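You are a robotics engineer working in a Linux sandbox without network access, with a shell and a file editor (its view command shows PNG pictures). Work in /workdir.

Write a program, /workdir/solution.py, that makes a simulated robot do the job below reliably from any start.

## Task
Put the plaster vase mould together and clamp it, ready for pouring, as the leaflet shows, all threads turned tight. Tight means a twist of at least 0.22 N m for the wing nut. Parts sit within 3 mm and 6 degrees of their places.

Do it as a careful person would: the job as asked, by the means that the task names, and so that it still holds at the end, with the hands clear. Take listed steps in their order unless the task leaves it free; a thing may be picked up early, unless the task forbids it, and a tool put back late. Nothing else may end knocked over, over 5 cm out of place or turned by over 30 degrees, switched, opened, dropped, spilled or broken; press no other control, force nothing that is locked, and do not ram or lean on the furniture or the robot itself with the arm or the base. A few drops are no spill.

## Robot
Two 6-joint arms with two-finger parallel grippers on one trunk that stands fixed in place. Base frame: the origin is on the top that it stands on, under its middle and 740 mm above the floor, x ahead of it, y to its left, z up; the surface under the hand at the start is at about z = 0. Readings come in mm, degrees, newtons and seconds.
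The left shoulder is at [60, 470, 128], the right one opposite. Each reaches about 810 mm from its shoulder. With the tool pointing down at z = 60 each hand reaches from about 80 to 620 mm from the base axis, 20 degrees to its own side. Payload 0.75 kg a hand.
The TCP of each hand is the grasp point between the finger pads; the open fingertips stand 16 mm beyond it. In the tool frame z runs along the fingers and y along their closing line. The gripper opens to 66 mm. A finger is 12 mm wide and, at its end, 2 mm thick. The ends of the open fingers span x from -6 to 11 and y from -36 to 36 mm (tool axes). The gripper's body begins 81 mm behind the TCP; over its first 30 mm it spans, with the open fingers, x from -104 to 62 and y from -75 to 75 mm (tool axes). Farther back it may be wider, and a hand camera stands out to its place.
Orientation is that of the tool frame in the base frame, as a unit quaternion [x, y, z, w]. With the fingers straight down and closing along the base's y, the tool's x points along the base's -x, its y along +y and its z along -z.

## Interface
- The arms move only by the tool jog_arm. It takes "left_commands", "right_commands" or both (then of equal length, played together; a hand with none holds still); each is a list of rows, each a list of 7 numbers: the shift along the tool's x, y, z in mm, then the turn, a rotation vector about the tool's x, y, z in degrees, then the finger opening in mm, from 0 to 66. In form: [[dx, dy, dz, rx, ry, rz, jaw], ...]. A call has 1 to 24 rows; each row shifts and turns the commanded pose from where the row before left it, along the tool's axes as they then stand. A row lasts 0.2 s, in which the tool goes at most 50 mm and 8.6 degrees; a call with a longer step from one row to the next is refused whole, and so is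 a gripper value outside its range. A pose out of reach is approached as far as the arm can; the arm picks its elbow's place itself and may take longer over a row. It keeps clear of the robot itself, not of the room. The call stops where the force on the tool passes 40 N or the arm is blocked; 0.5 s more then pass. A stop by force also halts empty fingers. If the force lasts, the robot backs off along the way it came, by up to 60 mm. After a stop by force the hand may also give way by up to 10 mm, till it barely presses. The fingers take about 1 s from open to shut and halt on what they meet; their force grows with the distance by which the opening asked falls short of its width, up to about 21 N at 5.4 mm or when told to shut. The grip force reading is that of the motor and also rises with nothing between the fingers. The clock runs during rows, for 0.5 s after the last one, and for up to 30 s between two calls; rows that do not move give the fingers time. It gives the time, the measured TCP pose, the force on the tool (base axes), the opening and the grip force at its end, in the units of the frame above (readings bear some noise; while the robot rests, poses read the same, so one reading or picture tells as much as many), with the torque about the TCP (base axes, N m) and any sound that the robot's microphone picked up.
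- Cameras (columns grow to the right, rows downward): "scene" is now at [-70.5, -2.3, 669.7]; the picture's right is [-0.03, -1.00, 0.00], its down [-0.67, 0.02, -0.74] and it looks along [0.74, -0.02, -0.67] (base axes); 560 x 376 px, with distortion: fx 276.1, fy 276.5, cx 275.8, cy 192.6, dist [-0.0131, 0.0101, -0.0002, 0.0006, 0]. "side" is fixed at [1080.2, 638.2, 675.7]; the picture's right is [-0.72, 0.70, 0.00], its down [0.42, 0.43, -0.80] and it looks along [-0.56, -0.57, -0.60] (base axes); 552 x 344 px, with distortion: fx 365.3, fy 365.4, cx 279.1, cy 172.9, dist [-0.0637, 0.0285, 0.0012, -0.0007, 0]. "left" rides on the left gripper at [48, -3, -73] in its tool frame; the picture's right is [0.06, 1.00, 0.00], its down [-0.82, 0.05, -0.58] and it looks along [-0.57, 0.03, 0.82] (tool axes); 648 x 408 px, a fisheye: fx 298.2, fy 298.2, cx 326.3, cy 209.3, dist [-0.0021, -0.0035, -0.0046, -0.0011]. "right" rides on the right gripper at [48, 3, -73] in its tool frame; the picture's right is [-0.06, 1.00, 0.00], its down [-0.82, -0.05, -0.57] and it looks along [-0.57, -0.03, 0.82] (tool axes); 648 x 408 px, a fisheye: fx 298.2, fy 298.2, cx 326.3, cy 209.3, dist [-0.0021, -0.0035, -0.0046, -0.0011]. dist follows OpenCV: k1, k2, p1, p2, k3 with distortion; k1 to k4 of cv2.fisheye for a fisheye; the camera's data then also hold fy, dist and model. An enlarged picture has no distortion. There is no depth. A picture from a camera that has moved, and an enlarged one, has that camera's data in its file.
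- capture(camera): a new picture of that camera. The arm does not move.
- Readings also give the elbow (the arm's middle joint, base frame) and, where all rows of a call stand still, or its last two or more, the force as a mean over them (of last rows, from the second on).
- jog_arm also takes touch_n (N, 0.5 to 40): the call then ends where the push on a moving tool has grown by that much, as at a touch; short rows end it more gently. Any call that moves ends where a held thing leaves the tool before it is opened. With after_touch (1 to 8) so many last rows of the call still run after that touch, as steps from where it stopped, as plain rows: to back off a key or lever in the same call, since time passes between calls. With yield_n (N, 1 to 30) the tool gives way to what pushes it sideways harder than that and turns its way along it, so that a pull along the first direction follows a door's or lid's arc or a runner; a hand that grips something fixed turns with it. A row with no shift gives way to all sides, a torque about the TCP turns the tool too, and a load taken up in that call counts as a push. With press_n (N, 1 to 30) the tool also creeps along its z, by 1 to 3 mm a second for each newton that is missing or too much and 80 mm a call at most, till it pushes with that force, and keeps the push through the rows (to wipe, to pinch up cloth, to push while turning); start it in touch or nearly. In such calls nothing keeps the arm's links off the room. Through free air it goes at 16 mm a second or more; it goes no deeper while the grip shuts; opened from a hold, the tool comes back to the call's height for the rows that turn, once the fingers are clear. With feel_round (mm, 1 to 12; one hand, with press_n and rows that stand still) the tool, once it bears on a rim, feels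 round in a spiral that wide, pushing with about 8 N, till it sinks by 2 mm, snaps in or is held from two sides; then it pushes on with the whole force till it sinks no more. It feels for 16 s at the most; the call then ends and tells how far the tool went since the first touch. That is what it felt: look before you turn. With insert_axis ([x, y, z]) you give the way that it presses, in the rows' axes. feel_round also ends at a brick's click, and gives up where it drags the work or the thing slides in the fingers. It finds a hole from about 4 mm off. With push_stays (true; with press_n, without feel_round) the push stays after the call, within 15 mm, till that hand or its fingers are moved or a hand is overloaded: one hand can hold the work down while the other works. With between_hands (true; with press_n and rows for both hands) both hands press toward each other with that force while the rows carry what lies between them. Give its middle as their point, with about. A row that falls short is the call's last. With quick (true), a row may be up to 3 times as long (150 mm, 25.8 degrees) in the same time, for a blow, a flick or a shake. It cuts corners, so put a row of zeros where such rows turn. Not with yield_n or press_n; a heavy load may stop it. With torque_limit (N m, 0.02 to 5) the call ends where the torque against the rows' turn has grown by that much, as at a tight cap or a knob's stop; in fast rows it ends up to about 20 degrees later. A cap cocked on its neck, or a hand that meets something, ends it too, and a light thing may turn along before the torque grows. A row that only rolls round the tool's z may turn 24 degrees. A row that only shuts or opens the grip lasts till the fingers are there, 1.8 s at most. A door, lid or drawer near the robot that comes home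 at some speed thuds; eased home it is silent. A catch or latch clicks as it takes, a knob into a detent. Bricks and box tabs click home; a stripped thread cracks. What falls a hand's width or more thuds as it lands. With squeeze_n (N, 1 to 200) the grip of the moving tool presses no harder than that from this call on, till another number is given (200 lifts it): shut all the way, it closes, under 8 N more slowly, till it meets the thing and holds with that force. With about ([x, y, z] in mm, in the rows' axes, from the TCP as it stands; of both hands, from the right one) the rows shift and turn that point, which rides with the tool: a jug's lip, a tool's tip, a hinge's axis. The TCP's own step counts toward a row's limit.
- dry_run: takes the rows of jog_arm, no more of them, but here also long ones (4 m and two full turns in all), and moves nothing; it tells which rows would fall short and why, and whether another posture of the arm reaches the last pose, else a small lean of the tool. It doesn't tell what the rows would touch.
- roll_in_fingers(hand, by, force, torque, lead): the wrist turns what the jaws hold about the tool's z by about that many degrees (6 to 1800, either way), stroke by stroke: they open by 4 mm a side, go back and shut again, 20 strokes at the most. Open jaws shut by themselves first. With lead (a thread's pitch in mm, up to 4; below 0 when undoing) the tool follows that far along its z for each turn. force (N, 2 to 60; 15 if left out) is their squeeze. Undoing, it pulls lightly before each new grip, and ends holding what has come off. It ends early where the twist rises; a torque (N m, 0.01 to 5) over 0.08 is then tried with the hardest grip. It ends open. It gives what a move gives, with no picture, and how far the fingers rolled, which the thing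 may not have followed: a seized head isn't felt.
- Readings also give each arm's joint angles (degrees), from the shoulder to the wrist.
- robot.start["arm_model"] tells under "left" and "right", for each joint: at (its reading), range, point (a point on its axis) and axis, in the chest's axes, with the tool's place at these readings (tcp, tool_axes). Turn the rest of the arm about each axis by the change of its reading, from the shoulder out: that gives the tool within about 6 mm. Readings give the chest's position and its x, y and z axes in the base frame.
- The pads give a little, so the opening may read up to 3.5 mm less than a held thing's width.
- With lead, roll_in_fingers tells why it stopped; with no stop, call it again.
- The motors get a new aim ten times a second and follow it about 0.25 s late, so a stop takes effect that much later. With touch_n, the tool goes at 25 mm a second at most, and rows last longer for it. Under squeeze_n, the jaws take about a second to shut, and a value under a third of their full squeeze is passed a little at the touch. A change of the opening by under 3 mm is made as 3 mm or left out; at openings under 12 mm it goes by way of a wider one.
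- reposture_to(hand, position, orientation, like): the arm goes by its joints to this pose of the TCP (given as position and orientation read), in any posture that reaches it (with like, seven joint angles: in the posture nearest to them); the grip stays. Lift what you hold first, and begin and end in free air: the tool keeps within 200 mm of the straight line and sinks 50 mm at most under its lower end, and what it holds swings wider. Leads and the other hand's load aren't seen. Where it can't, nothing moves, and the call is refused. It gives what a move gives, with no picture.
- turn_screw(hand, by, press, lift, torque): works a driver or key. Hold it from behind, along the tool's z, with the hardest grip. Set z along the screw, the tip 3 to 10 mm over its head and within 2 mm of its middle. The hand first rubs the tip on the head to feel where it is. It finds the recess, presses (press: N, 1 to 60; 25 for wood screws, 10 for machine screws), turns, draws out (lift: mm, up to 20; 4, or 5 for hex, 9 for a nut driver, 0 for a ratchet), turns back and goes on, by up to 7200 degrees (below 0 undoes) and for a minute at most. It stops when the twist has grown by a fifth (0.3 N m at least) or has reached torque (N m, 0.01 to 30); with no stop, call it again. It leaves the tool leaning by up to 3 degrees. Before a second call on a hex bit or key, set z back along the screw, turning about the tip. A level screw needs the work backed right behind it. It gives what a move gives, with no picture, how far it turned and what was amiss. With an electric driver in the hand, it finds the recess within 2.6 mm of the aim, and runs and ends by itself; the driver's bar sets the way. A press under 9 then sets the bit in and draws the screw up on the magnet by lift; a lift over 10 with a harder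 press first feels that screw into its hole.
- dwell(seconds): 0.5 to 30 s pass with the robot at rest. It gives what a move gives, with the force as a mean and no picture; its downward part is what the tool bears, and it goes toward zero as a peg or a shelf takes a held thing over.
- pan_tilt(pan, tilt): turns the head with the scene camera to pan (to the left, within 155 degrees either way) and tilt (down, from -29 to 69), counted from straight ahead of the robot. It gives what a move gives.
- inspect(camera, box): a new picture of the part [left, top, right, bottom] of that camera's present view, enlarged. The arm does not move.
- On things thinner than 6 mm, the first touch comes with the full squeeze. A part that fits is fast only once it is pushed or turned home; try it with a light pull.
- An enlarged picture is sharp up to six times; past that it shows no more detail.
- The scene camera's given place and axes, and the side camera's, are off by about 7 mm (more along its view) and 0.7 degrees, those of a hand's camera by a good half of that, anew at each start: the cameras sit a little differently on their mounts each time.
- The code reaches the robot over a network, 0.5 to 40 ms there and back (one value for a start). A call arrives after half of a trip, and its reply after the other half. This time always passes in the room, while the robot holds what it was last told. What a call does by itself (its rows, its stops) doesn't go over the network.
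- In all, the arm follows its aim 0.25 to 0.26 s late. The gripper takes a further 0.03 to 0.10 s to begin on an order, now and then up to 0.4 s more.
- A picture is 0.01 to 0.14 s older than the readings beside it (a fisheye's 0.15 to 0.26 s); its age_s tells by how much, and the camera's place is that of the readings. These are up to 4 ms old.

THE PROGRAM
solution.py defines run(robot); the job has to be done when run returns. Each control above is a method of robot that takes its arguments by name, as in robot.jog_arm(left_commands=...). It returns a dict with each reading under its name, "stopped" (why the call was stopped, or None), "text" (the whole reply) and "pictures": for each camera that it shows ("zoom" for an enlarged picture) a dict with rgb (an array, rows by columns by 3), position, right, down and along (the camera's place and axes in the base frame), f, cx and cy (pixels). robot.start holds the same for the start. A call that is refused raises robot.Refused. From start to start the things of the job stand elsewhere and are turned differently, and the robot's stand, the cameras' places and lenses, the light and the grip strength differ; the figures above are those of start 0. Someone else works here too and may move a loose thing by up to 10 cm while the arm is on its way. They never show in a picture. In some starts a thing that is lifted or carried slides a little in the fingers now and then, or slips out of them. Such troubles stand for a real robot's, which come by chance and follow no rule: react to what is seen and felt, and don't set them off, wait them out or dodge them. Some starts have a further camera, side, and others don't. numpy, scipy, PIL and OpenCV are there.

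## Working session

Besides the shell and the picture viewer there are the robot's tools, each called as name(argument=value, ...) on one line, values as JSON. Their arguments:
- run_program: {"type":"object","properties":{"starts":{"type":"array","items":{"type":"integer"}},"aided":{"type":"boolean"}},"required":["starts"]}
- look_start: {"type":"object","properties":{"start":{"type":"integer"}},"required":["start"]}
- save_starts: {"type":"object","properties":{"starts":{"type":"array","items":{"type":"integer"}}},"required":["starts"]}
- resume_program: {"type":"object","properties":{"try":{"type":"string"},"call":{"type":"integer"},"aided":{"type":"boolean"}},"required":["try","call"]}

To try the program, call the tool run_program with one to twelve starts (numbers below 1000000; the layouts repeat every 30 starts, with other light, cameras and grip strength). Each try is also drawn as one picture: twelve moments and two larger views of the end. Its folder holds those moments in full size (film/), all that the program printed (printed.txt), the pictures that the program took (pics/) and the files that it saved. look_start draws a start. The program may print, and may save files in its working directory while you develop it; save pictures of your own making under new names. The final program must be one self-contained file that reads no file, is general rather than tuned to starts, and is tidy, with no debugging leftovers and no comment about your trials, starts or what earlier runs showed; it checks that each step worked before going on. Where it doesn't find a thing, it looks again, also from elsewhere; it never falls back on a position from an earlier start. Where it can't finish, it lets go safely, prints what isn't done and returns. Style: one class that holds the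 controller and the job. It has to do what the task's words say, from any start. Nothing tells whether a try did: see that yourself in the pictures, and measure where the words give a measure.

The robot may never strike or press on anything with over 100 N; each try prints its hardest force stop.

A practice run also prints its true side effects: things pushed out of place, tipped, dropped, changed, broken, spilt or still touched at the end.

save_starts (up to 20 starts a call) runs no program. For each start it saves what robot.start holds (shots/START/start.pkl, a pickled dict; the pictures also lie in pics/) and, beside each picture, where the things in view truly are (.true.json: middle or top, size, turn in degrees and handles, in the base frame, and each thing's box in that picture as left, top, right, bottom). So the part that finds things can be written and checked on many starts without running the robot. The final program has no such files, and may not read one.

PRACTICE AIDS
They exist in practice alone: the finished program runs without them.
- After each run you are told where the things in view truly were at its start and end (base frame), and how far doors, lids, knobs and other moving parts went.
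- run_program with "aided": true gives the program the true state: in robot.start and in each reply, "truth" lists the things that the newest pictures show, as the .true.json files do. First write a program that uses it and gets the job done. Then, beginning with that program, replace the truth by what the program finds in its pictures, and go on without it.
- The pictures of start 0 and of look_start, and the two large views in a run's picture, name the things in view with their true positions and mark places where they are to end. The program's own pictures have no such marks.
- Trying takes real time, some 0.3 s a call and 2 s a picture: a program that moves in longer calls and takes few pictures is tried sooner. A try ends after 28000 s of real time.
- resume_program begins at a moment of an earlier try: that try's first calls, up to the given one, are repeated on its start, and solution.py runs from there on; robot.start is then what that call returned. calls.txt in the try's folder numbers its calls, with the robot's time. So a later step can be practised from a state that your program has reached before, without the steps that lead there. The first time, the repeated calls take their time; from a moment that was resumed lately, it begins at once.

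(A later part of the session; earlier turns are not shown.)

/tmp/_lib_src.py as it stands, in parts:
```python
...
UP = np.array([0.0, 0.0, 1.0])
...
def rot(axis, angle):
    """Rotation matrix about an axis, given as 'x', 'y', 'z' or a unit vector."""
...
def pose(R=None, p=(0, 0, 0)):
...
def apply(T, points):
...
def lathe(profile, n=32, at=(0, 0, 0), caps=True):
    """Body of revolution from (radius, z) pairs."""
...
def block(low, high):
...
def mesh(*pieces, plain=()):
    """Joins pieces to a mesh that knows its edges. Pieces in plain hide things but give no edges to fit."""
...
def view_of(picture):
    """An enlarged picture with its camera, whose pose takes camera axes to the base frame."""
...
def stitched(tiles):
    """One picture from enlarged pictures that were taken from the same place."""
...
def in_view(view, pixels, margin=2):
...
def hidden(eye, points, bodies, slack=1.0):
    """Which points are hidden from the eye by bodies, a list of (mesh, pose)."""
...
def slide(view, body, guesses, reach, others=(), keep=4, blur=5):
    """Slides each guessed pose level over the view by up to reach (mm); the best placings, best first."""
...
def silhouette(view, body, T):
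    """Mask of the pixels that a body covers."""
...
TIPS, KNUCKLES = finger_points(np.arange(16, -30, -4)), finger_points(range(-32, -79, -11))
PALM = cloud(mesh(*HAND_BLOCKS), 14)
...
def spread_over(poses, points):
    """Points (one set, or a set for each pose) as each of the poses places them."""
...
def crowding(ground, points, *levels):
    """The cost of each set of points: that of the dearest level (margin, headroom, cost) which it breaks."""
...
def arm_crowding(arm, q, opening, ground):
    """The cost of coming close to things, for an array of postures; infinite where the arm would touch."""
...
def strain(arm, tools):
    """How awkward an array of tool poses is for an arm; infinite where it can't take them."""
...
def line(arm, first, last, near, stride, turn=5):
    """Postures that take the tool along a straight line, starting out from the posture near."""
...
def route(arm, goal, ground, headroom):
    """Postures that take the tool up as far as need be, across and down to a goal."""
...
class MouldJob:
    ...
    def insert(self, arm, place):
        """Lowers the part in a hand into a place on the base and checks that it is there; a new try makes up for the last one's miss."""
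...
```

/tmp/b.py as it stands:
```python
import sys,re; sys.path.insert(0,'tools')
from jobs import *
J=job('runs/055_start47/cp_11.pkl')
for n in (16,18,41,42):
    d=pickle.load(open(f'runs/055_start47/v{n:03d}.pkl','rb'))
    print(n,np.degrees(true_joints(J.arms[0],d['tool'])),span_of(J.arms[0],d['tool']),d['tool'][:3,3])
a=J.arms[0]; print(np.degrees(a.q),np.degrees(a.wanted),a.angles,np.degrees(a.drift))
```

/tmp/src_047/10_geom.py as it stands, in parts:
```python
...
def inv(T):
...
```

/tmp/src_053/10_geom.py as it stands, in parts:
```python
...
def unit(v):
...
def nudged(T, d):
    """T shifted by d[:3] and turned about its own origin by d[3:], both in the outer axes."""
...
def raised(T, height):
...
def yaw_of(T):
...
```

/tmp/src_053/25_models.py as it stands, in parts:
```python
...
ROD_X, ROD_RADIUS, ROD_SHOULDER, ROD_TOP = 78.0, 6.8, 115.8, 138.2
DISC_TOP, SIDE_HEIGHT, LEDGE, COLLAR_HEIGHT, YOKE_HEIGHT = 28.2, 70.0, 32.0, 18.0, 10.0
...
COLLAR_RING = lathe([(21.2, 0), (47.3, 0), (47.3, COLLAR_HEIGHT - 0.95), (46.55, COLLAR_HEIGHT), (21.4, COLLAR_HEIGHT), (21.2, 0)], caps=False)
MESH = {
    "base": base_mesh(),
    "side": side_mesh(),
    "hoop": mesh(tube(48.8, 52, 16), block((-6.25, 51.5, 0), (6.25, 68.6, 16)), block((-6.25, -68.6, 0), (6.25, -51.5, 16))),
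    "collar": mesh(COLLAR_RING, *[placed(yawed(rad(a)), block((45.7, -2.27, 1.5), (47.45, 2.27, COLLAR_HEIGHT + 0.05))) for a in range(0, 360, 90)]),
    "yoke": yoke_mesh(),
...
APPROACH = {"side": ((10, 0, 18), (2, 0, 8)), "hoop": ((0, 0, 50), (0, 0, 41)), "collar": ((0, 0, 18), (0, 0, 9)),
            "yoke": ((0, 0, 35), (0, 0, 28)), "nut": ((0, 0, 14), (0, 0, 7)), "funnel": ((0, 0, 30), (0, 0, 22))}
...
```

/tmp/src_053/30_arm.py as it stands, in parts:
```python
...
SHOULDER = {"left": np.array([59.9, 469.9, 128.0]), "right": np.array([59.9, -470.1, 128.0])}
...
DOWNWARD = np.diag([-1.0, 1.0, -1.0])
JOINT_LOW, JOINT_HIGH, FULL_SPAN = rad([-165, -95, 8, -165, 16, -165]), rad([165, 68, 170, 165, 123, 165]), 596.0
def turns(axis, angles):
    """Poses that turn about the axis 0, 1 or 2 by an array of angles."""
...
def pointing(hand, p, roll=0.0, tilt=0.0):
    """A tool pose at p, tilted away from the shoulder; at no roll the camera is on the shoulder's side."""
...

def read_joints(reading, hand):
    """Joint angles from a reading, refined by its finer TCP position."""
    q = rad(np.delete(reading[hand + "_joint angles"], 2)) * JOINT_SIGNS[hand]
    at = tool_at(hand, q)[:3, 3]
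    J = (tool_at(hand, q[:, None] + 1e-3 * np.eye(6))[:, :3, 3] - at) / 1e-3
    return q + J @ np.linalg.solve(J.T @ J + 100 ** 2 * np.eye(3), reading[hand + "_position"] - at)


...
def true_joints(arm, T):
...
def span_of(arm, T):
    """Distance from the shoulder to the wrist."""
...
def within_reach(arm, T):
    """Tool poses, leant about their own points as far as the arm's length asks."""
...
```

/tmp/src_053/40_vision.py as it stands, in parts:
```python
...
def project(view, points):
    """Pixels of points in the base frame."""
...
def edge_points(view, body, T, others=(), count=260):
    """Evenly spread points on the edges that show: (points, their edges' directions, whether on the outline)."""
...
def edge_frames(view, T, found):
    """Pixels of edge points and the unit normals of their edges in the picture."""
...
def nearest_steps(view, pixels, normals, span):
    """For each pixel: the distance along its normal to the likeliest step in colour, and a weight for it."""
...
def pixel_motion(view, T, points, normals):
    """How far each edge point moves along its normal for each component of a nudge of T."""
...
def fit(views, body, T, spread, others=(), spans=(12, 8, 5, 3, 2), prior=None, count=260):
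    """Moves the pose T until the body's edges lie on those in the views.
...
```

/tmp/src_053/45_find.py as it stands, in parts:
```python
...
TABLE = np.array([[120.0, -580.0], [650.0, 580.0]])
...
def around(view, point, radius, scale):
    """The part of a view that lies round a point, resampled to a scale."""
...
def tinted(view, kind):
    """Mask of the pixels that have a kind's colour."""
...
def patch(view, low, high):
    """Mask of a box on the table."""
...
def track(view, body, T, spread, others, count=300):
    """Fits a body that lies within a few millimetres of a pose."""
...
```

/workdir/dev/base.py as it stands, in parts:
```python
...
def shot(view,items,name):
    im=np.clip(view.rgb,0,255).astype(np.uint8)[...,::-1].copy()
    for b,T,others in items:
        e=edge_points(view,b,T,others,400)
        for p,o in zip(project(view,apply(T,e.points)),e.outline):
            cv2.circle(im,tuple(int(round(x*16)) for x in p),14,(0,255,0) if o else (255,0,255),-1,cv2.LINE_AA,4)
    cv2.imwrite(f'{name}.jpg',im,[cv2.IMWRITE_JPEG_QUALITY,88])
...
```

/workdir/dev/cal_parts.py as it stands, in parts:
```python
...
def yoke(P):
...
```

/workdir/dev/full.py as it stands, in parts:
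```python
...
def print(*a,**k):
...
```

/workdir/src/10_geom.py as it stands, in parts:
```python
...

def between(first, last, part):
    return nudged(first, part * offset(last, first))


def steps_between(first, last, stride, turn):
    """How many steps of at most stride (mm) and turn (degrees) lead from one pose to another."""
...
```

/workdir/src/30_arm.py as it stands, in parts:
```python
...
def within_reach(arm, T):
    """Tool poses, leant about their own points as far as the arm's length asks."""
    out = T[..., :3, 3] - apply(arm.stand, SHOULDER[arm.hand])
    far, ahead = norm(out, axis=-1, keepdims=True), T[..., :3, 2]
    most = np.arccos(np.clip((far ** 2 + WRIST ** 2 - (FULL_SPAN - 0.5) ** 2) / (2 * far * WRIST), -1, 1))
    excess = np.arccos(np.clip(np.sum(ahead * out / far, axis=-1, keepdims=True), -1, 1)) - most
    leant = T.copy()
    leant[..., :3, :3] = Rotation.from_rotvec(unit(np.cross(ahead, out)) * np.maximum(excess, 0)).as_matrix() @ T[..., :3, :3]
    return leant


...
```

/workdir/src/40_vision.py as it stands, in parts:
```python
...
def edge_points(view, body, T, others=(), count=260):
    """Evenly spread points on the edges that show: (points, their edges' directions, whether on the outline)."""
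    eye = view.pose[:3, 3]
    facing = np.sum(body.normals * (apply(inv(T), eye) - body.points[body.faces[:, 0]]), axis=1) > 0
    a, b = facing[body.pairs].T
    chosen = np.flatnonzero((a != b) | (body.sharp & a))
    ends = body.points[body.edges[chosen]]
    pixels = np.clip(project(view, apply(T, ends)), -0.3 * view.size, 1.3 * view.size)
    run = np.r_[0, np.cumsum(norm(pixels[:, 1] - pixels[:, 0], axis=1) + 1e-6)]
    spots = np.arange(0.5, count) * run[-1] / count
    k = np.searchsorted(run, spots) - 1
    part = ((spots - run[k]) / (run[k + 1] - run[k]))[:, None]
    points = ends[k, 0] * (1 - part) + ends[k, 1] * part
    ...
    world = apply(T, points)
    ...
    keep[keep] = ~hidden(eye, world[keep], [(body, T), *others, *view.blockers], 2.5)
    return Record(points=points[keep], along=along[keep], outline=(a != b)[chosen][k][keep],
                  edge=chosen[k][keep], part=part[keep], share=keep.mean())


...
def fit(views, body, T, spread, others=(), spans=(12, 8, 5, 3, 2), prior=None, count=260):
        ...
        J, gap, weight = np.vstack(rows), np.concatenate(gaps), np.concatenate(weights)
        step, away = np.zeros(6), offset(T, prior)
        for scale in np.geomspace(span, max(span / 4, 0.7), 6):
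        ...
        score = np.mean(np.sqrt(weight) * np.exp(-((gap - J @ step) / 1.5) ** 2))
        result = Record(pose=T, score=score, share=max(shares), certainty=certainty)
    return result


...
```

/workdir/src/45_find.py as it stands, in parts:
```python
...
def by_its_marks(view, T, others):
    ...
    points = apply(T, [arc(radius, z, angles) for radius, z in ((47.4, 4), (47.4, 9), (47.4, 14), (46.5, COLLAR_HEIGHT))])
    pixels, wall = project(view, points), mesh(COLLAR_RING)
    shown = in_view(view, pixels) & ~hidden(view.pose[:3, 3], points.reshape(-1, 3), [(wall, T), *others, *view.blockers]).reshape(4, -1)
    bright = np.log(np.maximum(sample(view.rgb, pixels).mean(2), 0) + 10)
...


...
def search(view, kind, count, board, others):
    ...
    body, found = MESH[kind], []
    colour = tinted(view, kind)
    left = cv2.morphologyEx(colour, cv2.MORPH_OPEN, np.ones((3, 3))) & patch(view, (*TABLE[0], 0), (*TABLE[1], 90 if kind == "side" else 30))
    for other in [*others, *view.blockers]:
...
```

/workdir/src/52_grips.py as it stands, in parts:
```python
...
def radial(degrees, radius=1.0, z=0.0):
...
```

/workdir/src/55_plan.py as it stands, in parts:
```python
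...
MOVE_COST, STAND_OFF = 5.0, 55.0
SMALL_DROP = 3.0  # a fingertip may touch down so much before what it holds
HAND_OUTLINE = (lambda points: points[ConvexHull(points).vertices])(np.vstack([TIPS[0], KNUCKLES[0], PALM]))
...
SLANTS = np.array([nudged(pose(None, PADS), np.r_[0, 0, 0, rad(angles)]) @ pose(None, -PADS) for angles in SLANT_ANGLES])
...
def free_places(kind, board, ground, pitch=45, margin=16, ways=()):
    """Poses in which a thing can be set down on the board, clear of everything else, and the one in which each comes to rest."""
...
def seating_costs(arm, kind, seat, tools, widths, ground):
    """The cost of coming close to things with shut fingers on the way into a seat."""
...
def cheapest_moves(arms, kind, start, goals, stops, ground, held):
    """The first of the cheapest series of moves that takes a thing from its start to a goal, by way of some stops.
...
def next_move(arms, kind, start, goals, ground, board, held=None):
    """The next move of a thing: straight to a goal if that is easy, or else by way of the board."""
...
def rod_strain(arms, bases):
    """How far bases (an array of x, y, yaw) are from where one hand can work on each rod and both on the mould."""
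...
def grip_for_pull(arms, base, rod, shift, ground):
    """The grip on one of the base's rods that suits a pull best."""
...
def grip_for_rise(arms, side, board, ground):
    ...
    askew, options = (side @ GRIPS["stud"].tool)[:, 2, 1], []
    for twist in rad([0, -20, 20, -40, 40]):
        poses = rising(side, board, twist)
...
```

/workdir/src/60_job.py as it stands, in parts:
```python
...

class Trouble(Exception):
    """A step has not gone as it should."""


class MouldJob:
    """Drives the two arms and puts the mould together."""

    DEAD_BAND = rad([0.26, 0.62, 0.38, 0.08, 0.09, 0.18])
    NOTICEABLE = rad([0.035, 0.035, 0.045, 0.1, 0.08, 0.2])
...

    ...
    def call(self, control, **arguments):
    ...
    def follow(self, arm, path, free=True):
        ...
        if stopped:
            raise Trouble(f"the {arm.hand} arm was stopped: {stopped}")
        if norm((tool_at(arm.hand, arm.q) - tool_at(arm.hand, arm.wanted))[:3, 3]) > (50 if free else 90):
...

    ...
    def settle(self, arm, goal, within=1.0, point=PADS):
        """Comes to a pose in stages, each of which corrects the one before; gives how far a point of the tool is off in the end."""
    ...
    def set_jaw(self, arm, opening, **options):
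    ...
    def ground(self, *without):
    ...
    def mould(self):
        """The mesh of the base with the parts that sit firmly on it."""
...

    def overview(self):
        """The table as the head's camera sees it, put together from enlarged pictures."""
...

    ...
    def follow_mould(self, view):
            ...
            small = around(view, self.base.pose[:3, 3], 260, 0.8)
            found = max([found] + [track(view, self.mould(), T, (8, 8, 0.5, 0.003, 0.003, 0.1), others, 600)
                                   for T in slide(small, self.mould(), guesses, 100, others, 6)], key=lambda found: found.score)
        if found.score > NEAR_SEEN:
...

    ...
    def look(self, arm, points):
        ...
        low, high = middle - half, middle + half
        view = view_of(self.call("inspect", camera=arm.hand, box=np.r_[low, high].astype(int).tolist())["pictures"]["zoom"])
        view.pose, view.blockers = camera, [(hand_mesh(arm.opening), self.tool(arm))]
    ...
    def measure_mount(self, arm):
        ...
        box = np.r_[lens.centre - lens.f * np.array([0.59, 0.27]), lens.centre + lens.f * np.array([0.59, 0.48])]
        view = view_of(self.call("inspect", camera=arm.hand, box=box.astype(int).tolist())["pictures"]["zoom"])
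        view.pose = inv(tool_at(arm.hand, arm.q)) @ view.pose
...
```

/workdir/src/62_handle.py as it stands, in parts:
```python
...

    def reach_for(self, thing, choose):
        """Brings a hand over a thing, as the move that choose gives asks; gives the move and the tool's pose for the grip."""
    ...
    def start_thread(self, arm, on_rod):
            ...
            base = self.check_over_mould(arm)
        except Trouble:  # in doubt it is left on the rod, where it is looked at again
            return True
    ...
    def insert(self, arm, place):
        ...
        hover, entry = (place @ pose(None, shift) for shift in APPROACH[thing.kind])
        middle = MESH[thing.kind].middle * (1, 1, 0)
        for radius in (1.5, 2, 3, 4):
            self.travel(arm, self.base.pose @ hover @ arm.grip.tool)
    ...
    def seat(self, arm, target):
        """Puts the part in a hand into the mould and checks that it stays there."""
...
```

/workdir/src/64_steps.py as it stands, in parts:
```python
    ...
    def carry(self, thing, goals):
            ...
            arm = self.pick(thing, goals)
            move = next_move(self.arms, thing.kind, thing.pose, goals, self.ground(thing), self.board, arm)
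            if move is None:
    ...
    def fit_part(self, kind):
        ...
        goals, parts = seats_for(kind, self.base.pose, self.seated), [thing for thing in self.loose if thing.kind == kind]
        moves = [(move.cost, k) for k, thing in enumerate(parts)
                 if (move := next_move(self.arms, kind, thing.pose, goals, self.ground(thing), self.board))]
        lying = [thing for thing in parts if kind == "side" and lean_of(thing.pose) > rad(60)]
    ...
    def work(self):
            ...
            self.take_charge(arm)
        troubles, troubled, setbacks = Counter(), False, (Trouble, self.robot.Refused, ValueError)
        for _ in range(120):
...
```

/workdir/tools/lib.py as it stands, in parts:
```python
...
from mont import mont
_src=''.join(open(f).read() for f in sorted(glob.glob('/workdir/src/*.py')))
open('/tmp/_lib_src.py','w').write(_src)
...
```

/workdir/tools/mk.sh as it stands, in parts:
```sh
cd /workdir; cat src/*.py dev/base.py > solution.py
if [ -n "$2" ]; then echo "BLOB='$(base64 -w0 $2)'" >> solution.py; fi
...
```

```bash
cd /workdir; python3 - <<'E'
import sys; sys.path.insert(0,'tools'); from ed import *
sub('src/55_plan.py','rad([0, -20, 20, -40, 40])','rad([0, -20, 20])')
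E
cat src/*.py > /tmp/s.py; python3 -m pyflakes /tmp/s.py 2>&1 | head; python3 -m black --version 2>&1 | head -1; awk '{l=length($0); if(l>120)a++; if(l>130)b++; if(l>140)c++} END{print a,b,c}' /tmp/s.py
python3 - <<'E'
import ast,re,collections
s=open('/tmp/s.py').read(); t=ast.parse(s)
names=collections.Counter(re.findall(r'[A-Za-z_]\w*',s))
for n in ast.walk(t):
    if isinstance(n,(ast.FunctionDef,ast.ClassDef)) and names[n.name]<2: print('unused def',n.name)
    if isinstance(n,ast.Name) and isinstance(n.ctx,ast.Store) and names[n.id]<2: print('unused',n.id,n.lineno)
    if isinstance(n,ast.keyword) and n.arg and names[n.arg]<2: print('kw',n.arg,n.lineno)
for f in ast.walk(t):
    if isinstance(f,ast.FunctionDef):
        st={n.id for n in ast.walk(f) if isinstance(n,ast.Name) and isinstance(n.ctx,ast.Store)}|{a.arg for a in f.args.args}
        ld={n.id for n in ast.walk(f) if isinstance(n,ast.Name) and isinstance(n.ctx,ast.Load)}
        if st-ld-{'_','self'}: print(f.name,st-ld-{'_'})
print([f.name for f in ast.walk(t) if isinstance(f,ast.FunctionDef) and not ast.get_docstring(f)])
E
grep -n "views\|\.edge\b\|\.part\b\|\.outline\|TRAIL\|pointing(\|\*\*options\|\.lift\|plain_mount" /tmp/s.py | cut -c1-150
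```

```text
python3.13: No module named pyflakes
python3.13: No module named black
87 33 11
unused def __init__
kw return_index 756
kw axis1 950
kw axis2 950
kw orientation 1318
kw pan 1456
kw torque_limit 1830
kw flags 380
kw initial 916
['pose', 'apply', 'unit', 'rotvec', 'shifted', 'raised', 'yawed', 'yaw_of', 'wrapped', 'between', 'arc', 'prism', 'block', 'placed', 'tube', 'base_mesh', 'side_mesh', 'nut_mesh', 'yoke_mesh', 'tool_at', 'true_joints', 'in_view', 'floor_under', 'finger_section', 'cells', 'radial', 'in_wing', 'table_of', 'one_of', 'camera_at', 'run', '__init__', 'note', 'call', 'tool', 'set_jaw', 'things', 'ground', 'missing', 'forget', 'note_seated', 'look_at', 'held_points', 'look_over_mould', 'grips_something', 'grasp', 'news']
235:TRAIL = 180.0
306:def pointing(hand, p, roll=0.0, tilt=0.0):
484:def fit(views, body, T, spread, others=(), spans=(12, 8, 5, 3, 2), prior=None, count=260):
485:    """Moves the pose T until the body's edges lie on those in the views.
495:        for view in views:
1042:    lifts = np.where(np.arange(len(poses)) < first, goals.lift, 30)
1123:    after = ways + 2 * np.arctan(np.tan(wrapped(front - ways) / 2) * np.exp(-length / TRAIL))
1226:                  mount=nudged(tips, np.r_[0, 0, 0, errors[12:]]) @ inv(tips) @ arm.plain_mount)
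1330:    def jog(self, arm, rows, **options):
1333:            stopped = self.call("jog_arm", **{arm.hand + "_commands": rows[k:k + 24]}, **options)["stopped"]
1392:    def set_jaw(self, arm, opening, **options):
1394:        self.jog(arm, [[0, 0, 0, 0, 0, 0, arm.jaw]] * 2, **options)
1396:    def roll(self, arm, angle, step, **options):
1401:        stopped = self.jog(arm, rows, **options)
1403:            return self.roll(arm, end - arm.wanted[5], step, **options)
1415:        goal = pointing(arm.hand, np.array([300, np.sign(SHOULDER[arm.hand][1]) * 640, 230]))
1615:        arm.mount = arm.plain_mount = inv(best.pose) @ view.pose if best.score > SEEN else view.pose
```

```bash
cd /workdir; cp -r src src_bak_063; python3 - <<'E'
import sys,re,glob; sys.path.insert(0,'tools'); from ed import *
cut('src/40_vision.py','def fit(views,','        step, away = np.zeros(6)','''def fit(view, body, T, spread, others=(), spans=(12, 8, 5, 3, 2), prior=None, count=260):
    """Moves the pose T until the body's edges lie on those in the view.

    spread is how far (mm, radians) the six parts of a nudge may be expected to take the pose from prior.
    Gives the pose, the share of visible edge that was matched (score), and the share of edge that is visible.
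    """
    prior = T if prior is None else prior
    stiffness = np.diag(1 / np.asarray(spread, float) ** 2)
    for span in spans:
        found = edge_points(view, body, T, others, count)
        if len(found.points) <= 8:
            return Record(pose=T, score=0.0, share=0.0, certainty=stiffness)
        pixels, normals = edge_frames(view, T, found)
        gap, weight = nearest_steps(view, pixels, normals, span)
        J = pixel_motion(view, T, found.points, normals)
''')
sub('src/40_vision.py','''        result = Record(pose=T, score=score, share=max(shares), certainty=certainty)
    return result''','''    return Record(pose=T, score=score, share=found.share, certainty=certainty)''')
sub('src/40_vision.py','''    return Record(points=points[keep], along=along[keep], outline=(a != b)[chosen][k][keep],
                  edge=chosen[k][keep], part=part[keep], share=keep.mean())''','''    return Record(points=points[keep], along=along[keep], share=keep.mean())''')
sub('src/40_vision.py','''that show: (points, their edges' directions, whether on the outline).''','''that show, their edges' directions, and the share of edge that shows.''')
for f in glob.glob('src/*.py'):
    s=open(f).read(); t=re.sub(r'\bfit\(\[(\w+)\],',r'fit(\1,',s).replace('raise Trouble(','raise RuntimeError(').replace('except Trouble:','except RuntimeError:').replace('(Trouble, self.robot','(RuntimeError, self.robot')
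    open(f,'w').write(t)
cut('src/60_job.py','class Trouble(','    DEAD_BAND =','''class MouldJob:
    """Drives the two arms and puts the mould together. A step that has not gone as it should raises a RuntimeError."""

''')
cut('src/30_arm.py','def pointing(','def read_joints','''def parking_pose(hand):
    """A tool pose off to the hand's own side, with the camera towards the shoulder."""
    spot = np.array([300, np.sign(SHOULDER[hand][1]) * 640, 230])
    return pose(rot("z", np.arctan2(*(spot - SHOULDER[hand])[1::-1])) @ DOWNWARD, spot)


''')
sub('src/60_job.py','pointing(arm.hand, np.array([300, np.sign(SHOULDER[arm.hand][1]) * 640, 230]))','parking_pose(arm.hand)')
sub('src/60_job.py','def set_jaw(self, arm, opening, **options):','def set_jaw(self, arm, opening):')
sub('src/60_job.py','arm.jaw]] * 2, **options)\n\n    def roll','arm.jaw]] * 2)\n\n    def roll')
sub('src/25_models.py','TRAIL = 180.0\n','')
sub('src/55_plan.py','SMALL_DROP = 3.0','TRAIL = 180.0  # over this length of a pull the base swings into line behind its rod\nSMALL_DROP = 3.0')
sub('dev/base.py',"zip(project(view,apply(T,e.points)),e.outline)","zip(project(view,apply(T,e.points)),[1]*999)")
sub('tools/lib.py',"zip(project(view,apply(T,e.points)),e.outline)","zip(project(view,apply(T,e.points)),[1]*999)")
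E
grep -n "Trouble" src/*.py dev/base.py dev/full.py; for f in src/*.py; do awk -v f=$f 'length($0)>125{print f":"NR": "$0}' $f; done
```

```text
src/64_steps.py:131:                print(f"Trouble: {trouble}.")
dev/full.py:33:    if s.startswith(('Trouble','Not done','The mould')) or 'SOUND' in s: builtins.print(s[:110],flush=True)
src/25_models.py:3: # ---------------------------------------------------------------- the things (each with its origin on the mould's axis, z up)
src/25_models.py:26:     return mesh(block((-99.8, -64.8, 2.9), (99.8, 64.8, 8.7)), disc, lathe([(13.2, DISC_TOP + 1), (13.2, DISC_TOP + 2.6)], 20), *studs, *rods)
src/25_models.py:33:     rings = [np.vstack([arc(outer, z, across * (np.pi / 4 - 0.34 / outer)), arc(inner, z, across * (0.34 / inner - np.pi / 4))])
src/25_models.py:61: COLLAR_RING = lathe([(21.2, 0), (47.3, 0), (47.3, COLLAR_HEIGHT - 0.95), (46.55, COLLAR_HEIGHT), (21.4, COLLAR_HEIGHT), (21.2, 0)], caps=False)
src/25_models.py:66:     "collar": mesh(COLLAR_RING, *[placed(yawed(rad(a)), block((45.7, -2.27, 1.5), (47.45, 2.27, COLLAR_HEIGHT + 0.05))) for a in range(0, 360, 90)]),
src/25_models.py:96:     "nut": [UPRIGHT, OVERTURNED] + [rot("x", rad(a)) @ rot("z", rad(b)) for a, b in ((70, 0), (90, -15), (90, 15), (120, 0))],
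src/30_arm.py:84:     leant[..., :3, :3] = Rotation.from_rotvec(unit(np.cross(ahead, out)) * np.maximum(excess, 0)).as_matrix() @ T[..., :3, :3]
src/40_vision.py:10:                   f=np.array([picture["f"], picture.get("fy", picture["f"])]), centre=np.array([picture["cx"], picture["cy"]]),
src/40_vision.py:27:         total = total + ramp * cv2.warpAffine(tile["rgb"], warp, size, flags=cv2.INTER_CUBIC, borderMode=cv2.BORDER_REPLICATE)
src/45_find.py:30:     shown = in_view(view, pixels) & ~hidden(view.pose[:3, 3], points.reshape(-1, 3), [(wall, T), *others, *view.blockers]).reshape(4, -1)
src/45_find.py:41:     small = around(view, middles.mean(0), body.radius + reach + np.ptp(middles, axis=0).max() / 2, 2 / (body.radius / 25) ** 0.5)
src/45_find.py:43:     fits = [fit(small, body, T, spread, others, (9, 6, 4, 3), count=160) for T in slide(small, body, guesses, reach, others, keep)]
src/45_find.py:91:     left = cv2.morphologyEx(colour, cv2.MORPH_OPEN, np.ones((3, 3))) & patch(view, (*TABLE[0], 0), (*TABLE[1], 90 if kind == "side" else 30))
src/45_find.py:107:             middle = np.argwhere((depth := cv2.blur(blob.astype(np.float32), (int(30 * scale),) * 2)) == depth.max())[0, ::-1]
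src/45_find.py:140:         best = max((fit(view, body, start, spread, spans=(6, 4, 3), count=400) for start in starts), key=lambda found: found.score)
src/45_find.py:171:     return max(norm(shift[:2]) / 2.5, abs(shift[2]) / 2, norm(turn[:2]) / rad(3.5), abs(turn[2]) / rad(4.5) * (PERIOD[kind] > 0))
src/50_room.py:82:             + crowding(ground, upper_arm, (24, 15, np.inf), (36, 30, 1.0)) + crowding(ground, forearm, (36, 30, np.inf), (36, 60, 1.0)))
src/50_room.py:100:     return mesh(plain=[loft([[(x, s * (opening / 2 + y), z) for x, y in ((low, inner), (high, inner), (high, outer), (low, outer))[::s]]
src/52_grips.py:10:     return Record(point=np.array(point, float), axis=np.array(axis, float), reach=reach, cost=cost, depth=depth, gap=gap, seats=seats, x=x)
src/52_grips.py:26:     "collar": [pinch(radial(a, 34, z), radial(a), 15, cost, 7, 6) for a in range(0, 360, 15) for z, cost in ((11, 0), (15, 1))],
src/52_grips.py:31:     + [pinch((0, y, 5.5), UP, 7, cost, depth, 5, seats=False) for y, depth, cost in ((0, 4, 1), (6.5, 4, 2.5), (-6.5, 4, 2.5))]
src/52_grips.py:32:     + [pinch((s * 14.2, 0, 12.3), in_wing(-s * 32.7), 9, cost, depth, 5, seats=False) for s in (1, -1) for depth, cost in ((6, 0), (3.5, 2))]
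src/52_grips.py:50:                 tool = pose(np.c_[np.cross(closing, ahead), closing, ahead], middle) @ pose(None, (-place.x, 0, place.depth - 16))
src/55_plan.py:19:     """Poses in which a thing can be set down on the board, clear of everything else, and the one in which each comes to rest."""
src/55_plan.py:51:     cost[able] += (np.where(blocked | (cramped > 28), np.inf, np.maximum(cramped, 0)) + 0.5 * strain(arm, within_reach(arm, back))
src/55_plan.py:52:                    + np.maximum(span_of(arm, high) - FULL_SPAN, 0) ** 2 / 40 + np.maximum(span_of(arm, back) - FULL_SPAN, 0) / 10)
src/55_plan.py:64:     return np.max([arm_crowding(arm, true_joints(arm, within_reach(arm, pose(None, seat[:3, :3] @ shift) @ tools)), widths, ground)
src/55_plan.py:120:             return Record(arm=arms[hand], family=kind, grip=grip, approach=grip.tool @ SLANTS[slants[hand, k]], target=poses[route[1]],
src/55_plan.py:139:             move = cheapest_moves(arms, kind, start, goals, free_places(kind, board, ground, pitch, margin, ways), ground, held) or move
src/55_plan.py:147:     if kind == "side" and len(taken) < 3:  # the slot towards the robot stays open, as the fingers need its room beside the rods
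src/55_plan.py:172:     return np.c_[bases[:, :2] + ROD_X * (heading(front) - heading(after)) + length * heading(ways), after - np.pi * (rods < 0)]
src/55_plan.py:209:                 options.append(Record(at=at[k], cost=cost[k], hits=hits[k], merit=merit[k], done=rod_strain(arms, at[[k]])[0] == 0,
src/55_plan.py:210:                                       pulls=[*before.pulls, (rods[k], ways[k], length)], trail=[*before.trail, *[t[k] for t in trail]]))
src/55_plan.py:212:         best = min([option for option in options if option.done][:1] + ([best] if best else []), key=lambda option: option.merit, default=None)
src/55_plan.py:228:             cost[able] += np.max([room_costs(arm, stage[able], grips.opening[able], ground) for stage, ground in zip(tools, grounds)], axis=0)
src/55_plan.py:242:     """The poses through which a lying side goes as its stud is lifted and twisted: straight up at first, then over its lower edge."""
src/57_calibration.py:44:     rolls, leans = turns(2, random.uniform(-np.pi, np.pi, 3000)), Rotation.from_rotvec(random.normal(0, (0.45, 0.45, 0), (3000, 3)))
src/57_calibration.py:51:     clear = crowding(ground, spread_over(tools, np.vstack([TIPS[0], PALM])), (36, 45, 1)) + arm_crowding(arm, q, 60, ground) == 0
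src/60_job.py:22:         self.lenses = {name: Record(f=picture["f"], centre=np.array([picture["cx"], picture["cy"]]), size=np.array(picture["rgb"].shape[1::-1]))
src/60_job.py:93:         """Comes to a pose in stages, each of which corrects the one before; gives how far a point of the tool is off in the end."""
src/60_job.py:104:         circles = [(radius * np.sin(part * np.pi) * np.array([np.cos(angle), np.sin(angle), 0]) - UP * depth * min(0.4 + part, 1))
src/60_job.py:193:             self.scene = Record(pose=whole.pose, boxes=[[int(x), int(y), int(x + tile[0]), int(y + tile[1])] for x in xs for y in ys])
src/60_job.py:194:         view = view_of(stitched([self.call("inspect", camera="scene", box=box)["pictures"]["zoom"] for box in self.scene.boxes]))
src/60_job.py:207:         camera = nudged(view.pose, doubt @ H.T @ np.linalg.solve(H @ doubt @ H.T + np.diag(np.square([0.3, 5e-4, 5e-4])), tilt))
src/60_job.py:213:         self.fixtures = [Record(kind="board", pose=self.board), Record(kind="fittings", pose=self.board), Record(kind="leaflet", pose=leaflet)]
src/60_job.py:248:                                    for T in slide(small, self.mould(), guesses, 100, others, 6)], key=lambda found: found.score)
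src/60_job.py:290:                 view.grey = np.median(view.rgb[silhouette(view, MESH["board"], self.board) > silhouette(view, *view.blockers[0])], axis=0)
src/60_job.py:344:         guesses = slide(around(view, np.zeros(3), 45, 2), fingers, [raised(np.eye(4), z) for z in range(-12, 13, 4)], 20, keep=3)
src/62_handle.py:47:         best = max((fit(view, whole, T, spread, others, (16, 11, 8, 5, 3), known, 600) for T in starts), key=lambda found: found.score)
src/62_handle.py:67:         """Brings a hand over a thing, as the move that choose gives asks; gives the move and the tool's pose for the grip."""
src/62_handle.py:102:         move, goal = self.reach_for(thing, lambda: next_move(self.arms, thing.kind, thing.pose, goals, self.ground(thing), self.board))
src/62_handle.py:142:         """Lowers the part in a hand into a place on the base and checks that it is there; a new try makes up for the last one's miss."""
src/62_handle.py:150:             if not strain(arm, tool)[0] + seating_costs(arm, thing.kind, self.base.pose @ place, tool, arm.grip.width, ground)[0] < 12:
src/62_handle.py:152:             self.settle(arm, base @ entry @ arm.grip.tool, 0.6 if thing.kind in ("nut", "funnel") else 0.9, apply(inv(arm.grip.tool), middle))
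src/62_handle.py:200:         """Measures a nut's height and turn on its rod; gives its pose as the hand's camera sees it, and the way left to the yoke."""
src/62_handle.py:224:         arm = min(self.arms, key=lambda arm: strain(arm, astride(arm, spot, 0)[None])[0] + norm(self.tool(arm)[:3, 3] - spot) / 100)
src/64_steps.py:55:         move, goal = self.reach_for(self.base, lambda: grip_for_pull(self.arms, self.base.pose, rod, way * length, self.ground()))
src/64_steps.py:95:         if not self.seated and rod_strain(self.arms, np.array([[*self.base.pose[:2, 3], yaw_of(self.base.pose)]]))[0] > 8 * max(self.pulls - 4, 1):
```

```bash
cd /workdir; python3 - <<'E'
import sys,re,glob; sys.path.insert(0,'tools'); from ed import *
sub('src/25_models.py','# ---------------------------------------------------------------- the things (each with its origin on the mould\'s axis, z up)','# ---------------------------------------------------------------- the things (origins on the mould\'s axis, z up)')
sub('src/25_models.py','''    return mesh(block((-99.8, -64.8, 2.9), (99.8, 64.8, 8.7)), disc, lathe([(13.2, DISC_TOP + 1), (13.2, DISC_TOP + 2.6)], 20), *studs, *rods)''','''    foot = lathe([(13.2, DISC_TOP + 1), (13.2, DISC_TOP + 2.6)], 20)
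    return mesh(block((-99.8, -64.8, 2.9), (99.8, 64.8, 8.7)), disc, foot, *studs, *rods)''')
sub('src/25_models.py','''(46.55, COLLAR_HEIGHT), (21.4, COLLAR_HEIGHT), (21.2, 0)], caps=False)
''','''(46.55, COLLAR_HEIGHT),
                     (21.4, COLLAR_HEIGHT), (21.2, 0)], caps=False)
COLLAR_MARK = block((45.7, -2.27, 1.5), (47.45, 2.27, COLLAR_HEIGHT + 0.05))
''')
sub('src/25_models.py','block((45.7, -2.27, 1.5), (47.45, 2.27, COLLAR_HEIGHT + 0.05))) for a','COLLAR_MARK) for a')
sub('src/30_arm.py','''    leant = T.copy()
    leant[..., :3, :3] = Rotation.from_rotvec(unit(np.cross(ahead, out)) * np.maximum(excess, 0)).as_matrix() @ T[..., :3, :3]''','''    leant, lean = T.copy(), Rotation.from_rotvec(unit(np.cross(ahead, out)) * np.maximum(excess, 0))
    leant[..., :3, :3] = lean.as_matrix() @ T[..., :3, :3]''')
sub('src/45_find.py','''    pixels, wall = project(view, points), mesh(COLLAR_RING)
    shown = in_view(view, pixels) & ~hidden(view.pose[:3, 3], points.reshape(-1, 3), [(wall, T), *others, *view.blockers]).reshape(4, -1)''','''    pixels, bodies = project(view, points), [(mesh(COLLAR_RING), T), *others, *view.blockers]
    shown = in_view(view, pixels) & ~hidden(view.pose[:3, 3], points.reshape(-1, 3), bodies).reshape(4, -1)''')
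sub('src/45_find.py','''    small = around(view, middles.mean(0), body.radius + reach + np.ptp(middles, axis=0).max() / 2, 2 / (body.radius / 25) ** 0.5)''','''    radius = body.radius + reach + np.ptp(middles, axis=0).max() / 2
    small = around(view, middles.mean(0), radius, 2 / (body.radius / 25) ** 0.5)''')
sub('src/45_find.py','''    colour = tinted(view, kind)
    left = cv2.morphologyEx(colour, cv2.MORPH_OPEN, np.ones((3, 3))) & patch(view, (*TABLE[0], 0), (*TABLE[1], 90 if kind == "side" else 30))''','''    left = cv2.morphologyEx(tinted(view, kind), cv2.MORPH_OPEN, np.ones((3, 3)))
    left &= patch(view, (*TABLE[0], 0), (*TABLE[1], 90 if kind == "side" else 30))''')
sub('src/45_find.py','''            middle = np.argwhere((depth := cv2.blur(blob.astype(np.float32), (int(30 * scale),) * 2)) == depth.max())[0, ::-1]''','''            depth = cv2.blur(blob.astype(np.float32), (int(30 * scale),) * 2)
            middle = np.argwhere(depth == depth.max())[0, ::-1]''')
sub('src/52_grips.py','''                tool = pose(np.c_[np.cross(closing, ahead), closing, ahead], middle) @ pose(None, (-place.x, 0, place.depth - 16))''','''                axes = np.c_[np.cross(closing, ahead), closing, ahead]
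                tool = pose(axes, middle) @ pose(None, (-place.x, 0, place.depth - 16))''')
sub('src/55_plan.py','"""Poses in which a thing can be set down on the board, clear of everything else, and the one in which each comes to rest."""','"""Poses in which a thing can be set down on the board, clear of all else, and where each comes to rest."""')
sub('src/55_plan.py','''    cost[able] += (np.where(blocked | (cramped > 28), np.inf, np.maximum(cramped, 0)) + 0.5 * strain(arm, within_reach(arm, back))
                   + np.maximum(span_of(arm, high) - FULL_SPAN, 0) ** 2 / 40 + np.maximum(span_of(arm, back) - FULL_SPAN, 0) / 10)''','''    cost[able] += (np.where(blocked | (cramped > 28), np.inf, np.maximum(cramped, 0))
                   + 0.5 * strain(arm, within_reach(arm, back))
                   + np.maximum(span_of(arm, high) - FULL_SPAN, 0) ** 2 / 40
                   + np.maximum(span_of(arm, back) - FULL_SPAN, 0) / 10)''')
sub('src/55_plan.py','''    return np.max([arm_crowding(arm, true_joints(arm, within_reach(arm, pose(None, seat[:3, :3] @ shift) @ tools)), widths, ground)
                   for shift in (*APPROACH[kind], (0, 0, 0))], axis=0)''','''    stages = [within_reach(arm, pose(None, seat[:3, :3] @ shift) @ tools) for shift in (*APPROACH[kind], (0, 0, 0))]
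    return np.max([arm_crowding(arm, true_joints(arm, stage), widths, ground) for stage in stages], axis=0)''')
sub('src/55_plan.py','''            return Record(arm=arms[hand], family=kind, grip=grip, approach=grip.tool @ SLANTS[slants[hand, k]], target=poses[route[1]],
                          rest=poses[route[2]],''','''            return Record(arm=arms[hand], family=kind, grip=grip, approach=grip.tool @ SLANTS[slants[hand, k]],
                          target=poses[route[1]], rest=poses[route[2]],''')
sub('src/55_plan.py','''            move = cheapest_moves(arms, kind, start, goals, free_places(kind, board, ground, pitch, margin, ways), ground, held) or move''','''            stops = free_places(kind, board, ground, pitch, margin, ways)
            move = cheapest_moves(arms, kind, start, goals, stops, ground, held) or move''')
sub('src/55_plan.py','''    if kind == "side" and len(taken) < 3:  # the slot towards the robot stays open, as the fingers need its room beside the rods''','''    if kind == "side" and len(taken) < 3:  # the slot towards the robot stays open: the fingers need its room''')
sub('src/55_plan.py','''    return np.c_[bases[:, :2] + ROD_X * (heading(front) - heading(after)) + length * heading(ways), after - np.pi * (rods < 0)]''','''    middles = bases[:, :2] + ROD_X * (heading(front) - heading(after)) + length * heading(ways)
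    return np.c_[middles, after - np.pi * (rods < 0)]''')
sub('src/55_plan.py','''merit=merit[k], done=rod_strain(arms, at[[k]])[0] == 0,
                                      pulls=[*before.pulls, (rods[k], ways[k], length)], trail=[*before.trail, *[t[k] for t in trail]]))''','''merit=merit[k], done=beyond[k] == 0,
                                      pulls=[*before.pulls, (rods[k], ways[k], length)],
                                      trail=[*before.trail, *[t[k] for t in trail]]))''')
sub('src/55_plan.py','''        best = min([option for option in options if option.done][:1] + ([best] if best else []), key=lambda option: option.merit, default=None)''','''        finished = [option for option in options if option.done][:1] + ([best] if best else [])
        best = min(finished, key=lambda option: option.merit, default=None)''')
sub('src/55_plan.py','"""The poses through which a lying side goes as its stud is lifted and twisted: straight up at first, then over its lower edge."""','"""The poses of a lying side whose stud is lifted and twisted: straight up at first, then over its lower edge."""')
sub('src/57_calibration.py','''    rolls, leans = turns(2, random.uniform(-np.pi, np.pi, 3000)), Rotation.from_rotvec(random.normal(0, (0.45, 0.45, 0), (3000, 3)))
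    tools = pose(DOWNWARD) @ rolls
''','''    tools = pose(DOWNWARD) @ turns(2, random.uniform(-np.pi, np.pi, 3000))
    leans = Rotation.from_rotvec(random.normal(0, (0.45, 0.45, 0), (3000, 3)))
''')
sub('src/57_calibration.py','''    clear = crowding(ground, spread_over(tools, np.vstack([TIPS[0], PALM])), (36, 45, 1)) + arm_crowding(arm, q, 60, ground) == 0
    return q[clear][:40]''','''    low = crowding(ground, spread_over(tools, np.vstack([TIPS[0], PALM])), (36, 45, 1))
    return q[low + arm_crowding(arm, q, 60, ground) == 0][:40]''')
sub('src/60_job.py','"""Comes to a pose in stages, each of which corrects the one before; gives how far a point of the tool is off in the end."""','"""Comes to a pose in stages, each correcting the last; gives how far a point of the tool is off in the end."""')
sub('src/60_job.py','''        circles = [(radius * np.sin(part * np.pi) * np.array([np.cos(angle), np.sin(angle), 0]) - UP * depth * min(0.4 + part, 1))
                   for part, angle in zip(np.linspace(0, 1, 17), np.arange(17) * np.pi / 3)]''','''        circles = [radial(60 * k, radius * np.sin(part * np.pi), -depth * min(0.4 + part, 1))
                   for k, part in enumerate(np.linspace(0, 1, 17))]''')
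sub('src/60_job.py','''            self.scene = Record(pose=whole.pose, boxes=[[int(x), int(y), int(x + tile[0]), int(y + tile[1])] for x in xs for y in ys])
        view = view_of(stitched([self.call("inspect", camera="scene", box=box)["pictures"]["zoom"] for box in self.scene.boxes]))''','''            boxes = [[int(x), int(y), int(x + tile[0]), int(y + tile[1])] for x in xs for y in ys]
            self.scene = Record(pose=whole.pose, boxes=boxes)
        view = view_of(stitched([self.enlarged("scene", box) for box in self.scene.boxes]))''')
sub('src/60_job.py','''    def overview(self):''','''    def enlarged(self, camera, box):
        return self.call("inspect", camera=camera, box=[int(edge) for edge in box])["pictures"]["zoom"]

    def overview(self):''')
sub('src/60_job.py','''[[int(x), int(y), int(x + tile[0]), int(y + tile[1])] for x in xs for y in ys]
            self.scene = Record(pose=whole.pose, boxes=boxes)''','''[(x, y, x + tile[0], y + tile[1]) for x in xs for y in ys]
            self.scene = Record(pose=whole.pose, boxes=boxes)''')
sub('src/60_job.py','''self.call("inspect", camera=arm.hand, box=np.r_[low, high].astype(int).tolist())["pictures"]["zoom"]''','self.enlarged(arm.hand, np.r_[low, high])')
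sub('src/60_job.py','''self.call("inspect", camera=arm.hand, box=box.astype(int).tolist())["pictures"]["zoom"]''','self.enlarged(arm.hand, box)')
sub('src/60_job.py','''        camera = nudged(view.pose, doubt @ H.T @ np.linalg.solve(H @ doubt @ H.T + np.diag(np.square([0.3, 5e-4, 5e-4])), tilt))''','''        noise = np.diag(np.square([0.3, 5e-4, 5e-4]))
        camera = nudged(view.pose, doubt @ H.T @ np.linalg.solve(H @ doubt @ H.T + noise, tilt))''')
sub('src/60_job.py','''                found = max([found]''' if False else '''            found = max([found] + [track(view, self.mould(), T, (8, 8, 0.5, 0.003, 0.003, 0.1), others, 600)
                                   for T in slide(small, self.mould(), guesses, 100, others, 6)], key=lambda found: found.score)''','''            tries = [track(view, self.mould(), T, (8, 8, 0.5, 0.003, 0.003, 0.1), others, 600)
                     for T in slide(small, self.mould(), guesses, 100, others, 6)]
            found = max([found, *tries], key=lambda found: found.score)''')
sub('src/60_job.py','''                view.grey = np.median(view.rgb[silhouette(view, MESH["board"], self.board) > silhouette(view, *view.blockers[0])], axis=0)''','''                bare = silhouette(view, MESH["board"], self.board) > silhouette(view, *view.blockers[0])
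                view.grey = np.median(view.rgb[bare], axis=0)''')
sub('src/60_job.py','''        guesses = slide(around(view, np.zeros(3), 45, 2), fingers, [raised(np.eye(4), z) for z in range(-12, 13, 4)], 20, keep=3)''','''        depths = [raised(np.eye(4), z) for z in range(-12, 13, 4)]
        guesses = slide(around(view, np.zeros(3), 45, 2), fingers, depths, 20, keep=3)''')
sub('src/62_handle.py','"""Brings a hand over a thing, as the move that choose gives asks; gives the move and the tool\'s pose for the grip."""','"""Brings a hand over a thing for the move that choose gives; gives that move and the tool\'s pose for the grip."""')
sub('src/62_handle.py','''        move, goal = self.reach_for(thing, lambda: next_move(self.arms, thing.kind, thing.pose, goals, self.ground(thing), self.board))''','''        move, goal = self.reach_for(thing, lambda: self.plan(thing, goals))''')
sub('src/62_handle.py','''    def reach_for(self''','''    def plan(self, thing, goals, held=None):
        return next_move(self.arms, thing.kind, thing.pose, goals, self.ground(thing), self.board, held)

    def reach_for(self''')
sub('src/64_steps.py','next_move(self.arms, thing.kind, thing.pose, goals, self.ground(thing), self.board, arm)','self.plan(thing, goals, arm)')
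sub('src/64_steps.py','''        moves = [(move.cost, k) for k, thing in enumerate(parts)
                 if (move := next_move(self.arms, kind, thing.pose, goals, self.ground(thing), self.board))]''','''        moves = [(move.cost, k) for k, thing in enumerate(parts) if (move := self.plan(thing, goals))]''')
sub('src/62_handle.py','"""Lowers the part in a hand into a place on the base and checks that it is there; a new try makes up for the last one\'s miss."""','"""Lowers the part in a hand into its place and checks that it is there; a new try makes up for the last miss."""')
sub('src/62_handle.py','''            if not strain(arm, tool)[0] + seating_costs(arm, thing.kind, self.base.pose @ place, tool, arm.grip.width, ground)[0] < 12:''','''            cost = strain(arm, tool) + seating_costs(arm, thing.kind, self.base.pose @ place, tool, arm.grip.width, ground)
            if not cost[0] < 12:''')
sub('src/62_handle.py','''            self.settle(arm, base @ entry @ arm.grip.tool, 0.6 if thing.kind in ("nut", "funnel") else 0.9, apply(inv(arm.grip.tool), middle))''','''            self.settle(arm, base @ entry @ arm.grip.tool, within, apply(inv(arm.grip.tool), middle))''')
sub('src/62_handle.py','''        middle = MESH[thing.kind].middle * (1, 1, 0)
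''','''        middle, within = MESH[thing.kind].middle * (1, 1, 0), 0.6 if thing.kind in ("nut", "funnel") else 0.9
''')
sub('src/62_handle.py','''"""Measures a nut's height and turn on its rod; gives its pose as the hand's camera sees it, and the way left to the yoke."""''','''"""Measures a nut on its rod; gives its pose as the hand's camera sees it, and the way left to the yoke."""''')
sub('src/64_steps.py','''        move, goal = self.reach_for(self.base, lambda: grip_for_pull(self.arms, self.base.pose, rod, way * length, self.ground()))''','''        choose = lambda: grip_for_pull(self.arms, self.base.pose, rod, way * length, self.ground())
        move, goal = self.reach_for(self.base, choose)''')
sub('src/64_steps.py','''        if not self.seated and rod_strain(self.arms, np.array([[*self.base.pose[:2, 3], yaw_of(self.base.pose)]]))[0] > 8 * max(self.pulls - 4, 1):''','''        beyond = rod_strain(self.arms, np.array([[*self.base.pose[:2, 3], yaw_of(self.base.pose)]]))[0]
        if not self.seated and beyond > 8 * max(self.pulls - 4, 1):''')
sub('src/10_geom.py','\n\n\n\ndef between','\n\n\ndef between')
E
cat > /tmp/wrap.py <<'E'
import glob,ast,re
LIM=125
def breaks(line,depth0):
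    st=[]; q=None; out=[]
    for i,c in enumerate(line):
        if q:
            if c==q: q=None
            continue
        if c in '"\'': q=c
        elif c in '([{': st.append(i)
        elif c in ')]}':
            if st: st.pop()
        elif c==' ' and i>len(line)-len(line.lstrip()) and (st or depth0):
            pri=0 if line[i:i+5]==' for ' else 1 if line[i-1]==',' else 0.5 if line[i:i+3]==' + ' else None
            if pri is None: continue
            ind=st[-1]+1 if st else len(line)-len(line.lstrip())
            if i<=LIM and ind+len(line)-i-1<=LIM and i>45: out.append((len(st)+pri*0.4+abs(i-95)/200,i,ind))
    return out
for f in sorted(glob.glob('/workdir/src/*.py')):
    L=open(f).read().split('\n'); o=[]; d=0
    for l in L:
        if len(l)>LIM:
            b=breaks(l,d)
            if b:
                _,i,ind=min(b); o+= [l[:i],' '*ind+l[i+1:]]; print(o[-2]); print(o[-1]); print()
            else: print('??',l); o.append(l)
        else: o.append(l)
        c=re.sub(r'"""(.*?)"""|"[^"]*"|#.*','',l); d+=sum(map(c.count,'([{'))-sum(map(c.count,')]}'))
    open(f,'w').write('\n'.join(o))
E
cat src/*.py > /tmp/a.py; python3 /tmp/wrap.py; cat src/*.py > /tmp/b.py; python3 -c "
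import ast; print(ast.dump(ast.parse(open('/tmp/a.py').read()))==ast.dump(ast.parse(open('/tmp/b.py').read())))"
```

```text
    rings = [np.vstack([arc(outer, z, across * (np.pi / 4 - 0.34 / outer)),
                        arc(inner, z, across * (0.34 / inner - np.pi / 4))])

    "nut": [UPRIGHT, OVERTURNED] + [rot("x", rad(a)) @ rot("z", rad(b))
                                    for a, b in ((70, 0), (90, -15), (90, 15), (120, 0))],

                  f=np.array([picture["f"], picture.get("fy", picture["f"])]),
                  centre=np.array([picture["cx"], picture["cy"]]),

        total = total + ramp * cv2.warpAffine(tile["rgb"], warp, size, flags=cv2.INTER_CUBIC,
                                              borderMode=cv2.BORDER_REPLICATE)

    fits = [fit(small, body, T, spread, others, (9, 6, 4, 3), count=160)
            for T in slide(small, body, guesses, reach, others, keep)]

        best = max((fit(view, body, start, spread, spans=(6, 4, 3), count=400) for start in starts),
                   key=lambda found: found.score)

    return max(norm(shift[:2]) / 2.5, abs(shift[2]) / 2, norm(turn[:2]) / rad(3.5),
               abs(turn[2]) / rad(4.5) * (PERIOD[kind] > 0))

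            + crowding(ground, upper_arm, (24, 15, np.inf), (36, 30, 1.0))
            + crowding(ground, forearm, (36, 30, np.inf), (36, 60, 1.0)))

    return mesh(plain=[loft([[(x, s * (opening / 2 + y), z)
                              for x, y in ((low, inner), (high, inner), (high, outer), (low, outer))[::s]]

    return Record(point=np.array(point, float), axis=np.array(axis, float), reach=reach, cost=cost,
                  depth=depth, gap=gap, seats=seats, x=x)

    "collar": [pinch(radial(a, 34, z), radial(a), 15, cost, 7, 6) for a in range(0, 360, 15)
               for z, cost in ((11, 0), (15, 1))],

    + [pinch((0, y, 5.5), UP, 7, cost, depth, 5, seats=False)
       for y, depth, cost in ((0, 4, 1), (6.5, 4, 2.5), (-6.5, 4, 2.5))]

    + [pinch((s * 14.2, 0, 12.3), in_wing(-s * 32.7), 9, cost, depth, 5, seats=False) for s in (1, -1)
       for depth, cost in ((6, 0), (3.5, 2))]

            cost[able] += np.max([room_costs(arm, stage[able], grips.opening[able], ground)
                                  for stage, ground in zip(tools, grounds)], axis=0)

        self.lenses = {name: Record(f=picture["f"], centre=np.array([picture["cx"], picture["cy"]]),
                                    size=np.array(picture["rgb"].shape[1::-1]))

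        self.fixtures = [Record(kind="board", pose=self.board), Record(kind="fittings", pose=self.board),
                         Record(kind="leaflet", pose=leaflet)]

        best = max((fit(view, whole, T, spread, others, (16, 11, 8, 5, 3), known, 600) for T in starts),
                   key=lambda found: found.score)

        arm = min(self.arms, key=lambda arm: strain(arm, astride(arm, spot, 0)[None])[0]
                  + norm(self.tool(arm)[:3, 3] - spot) / 100)

True
```

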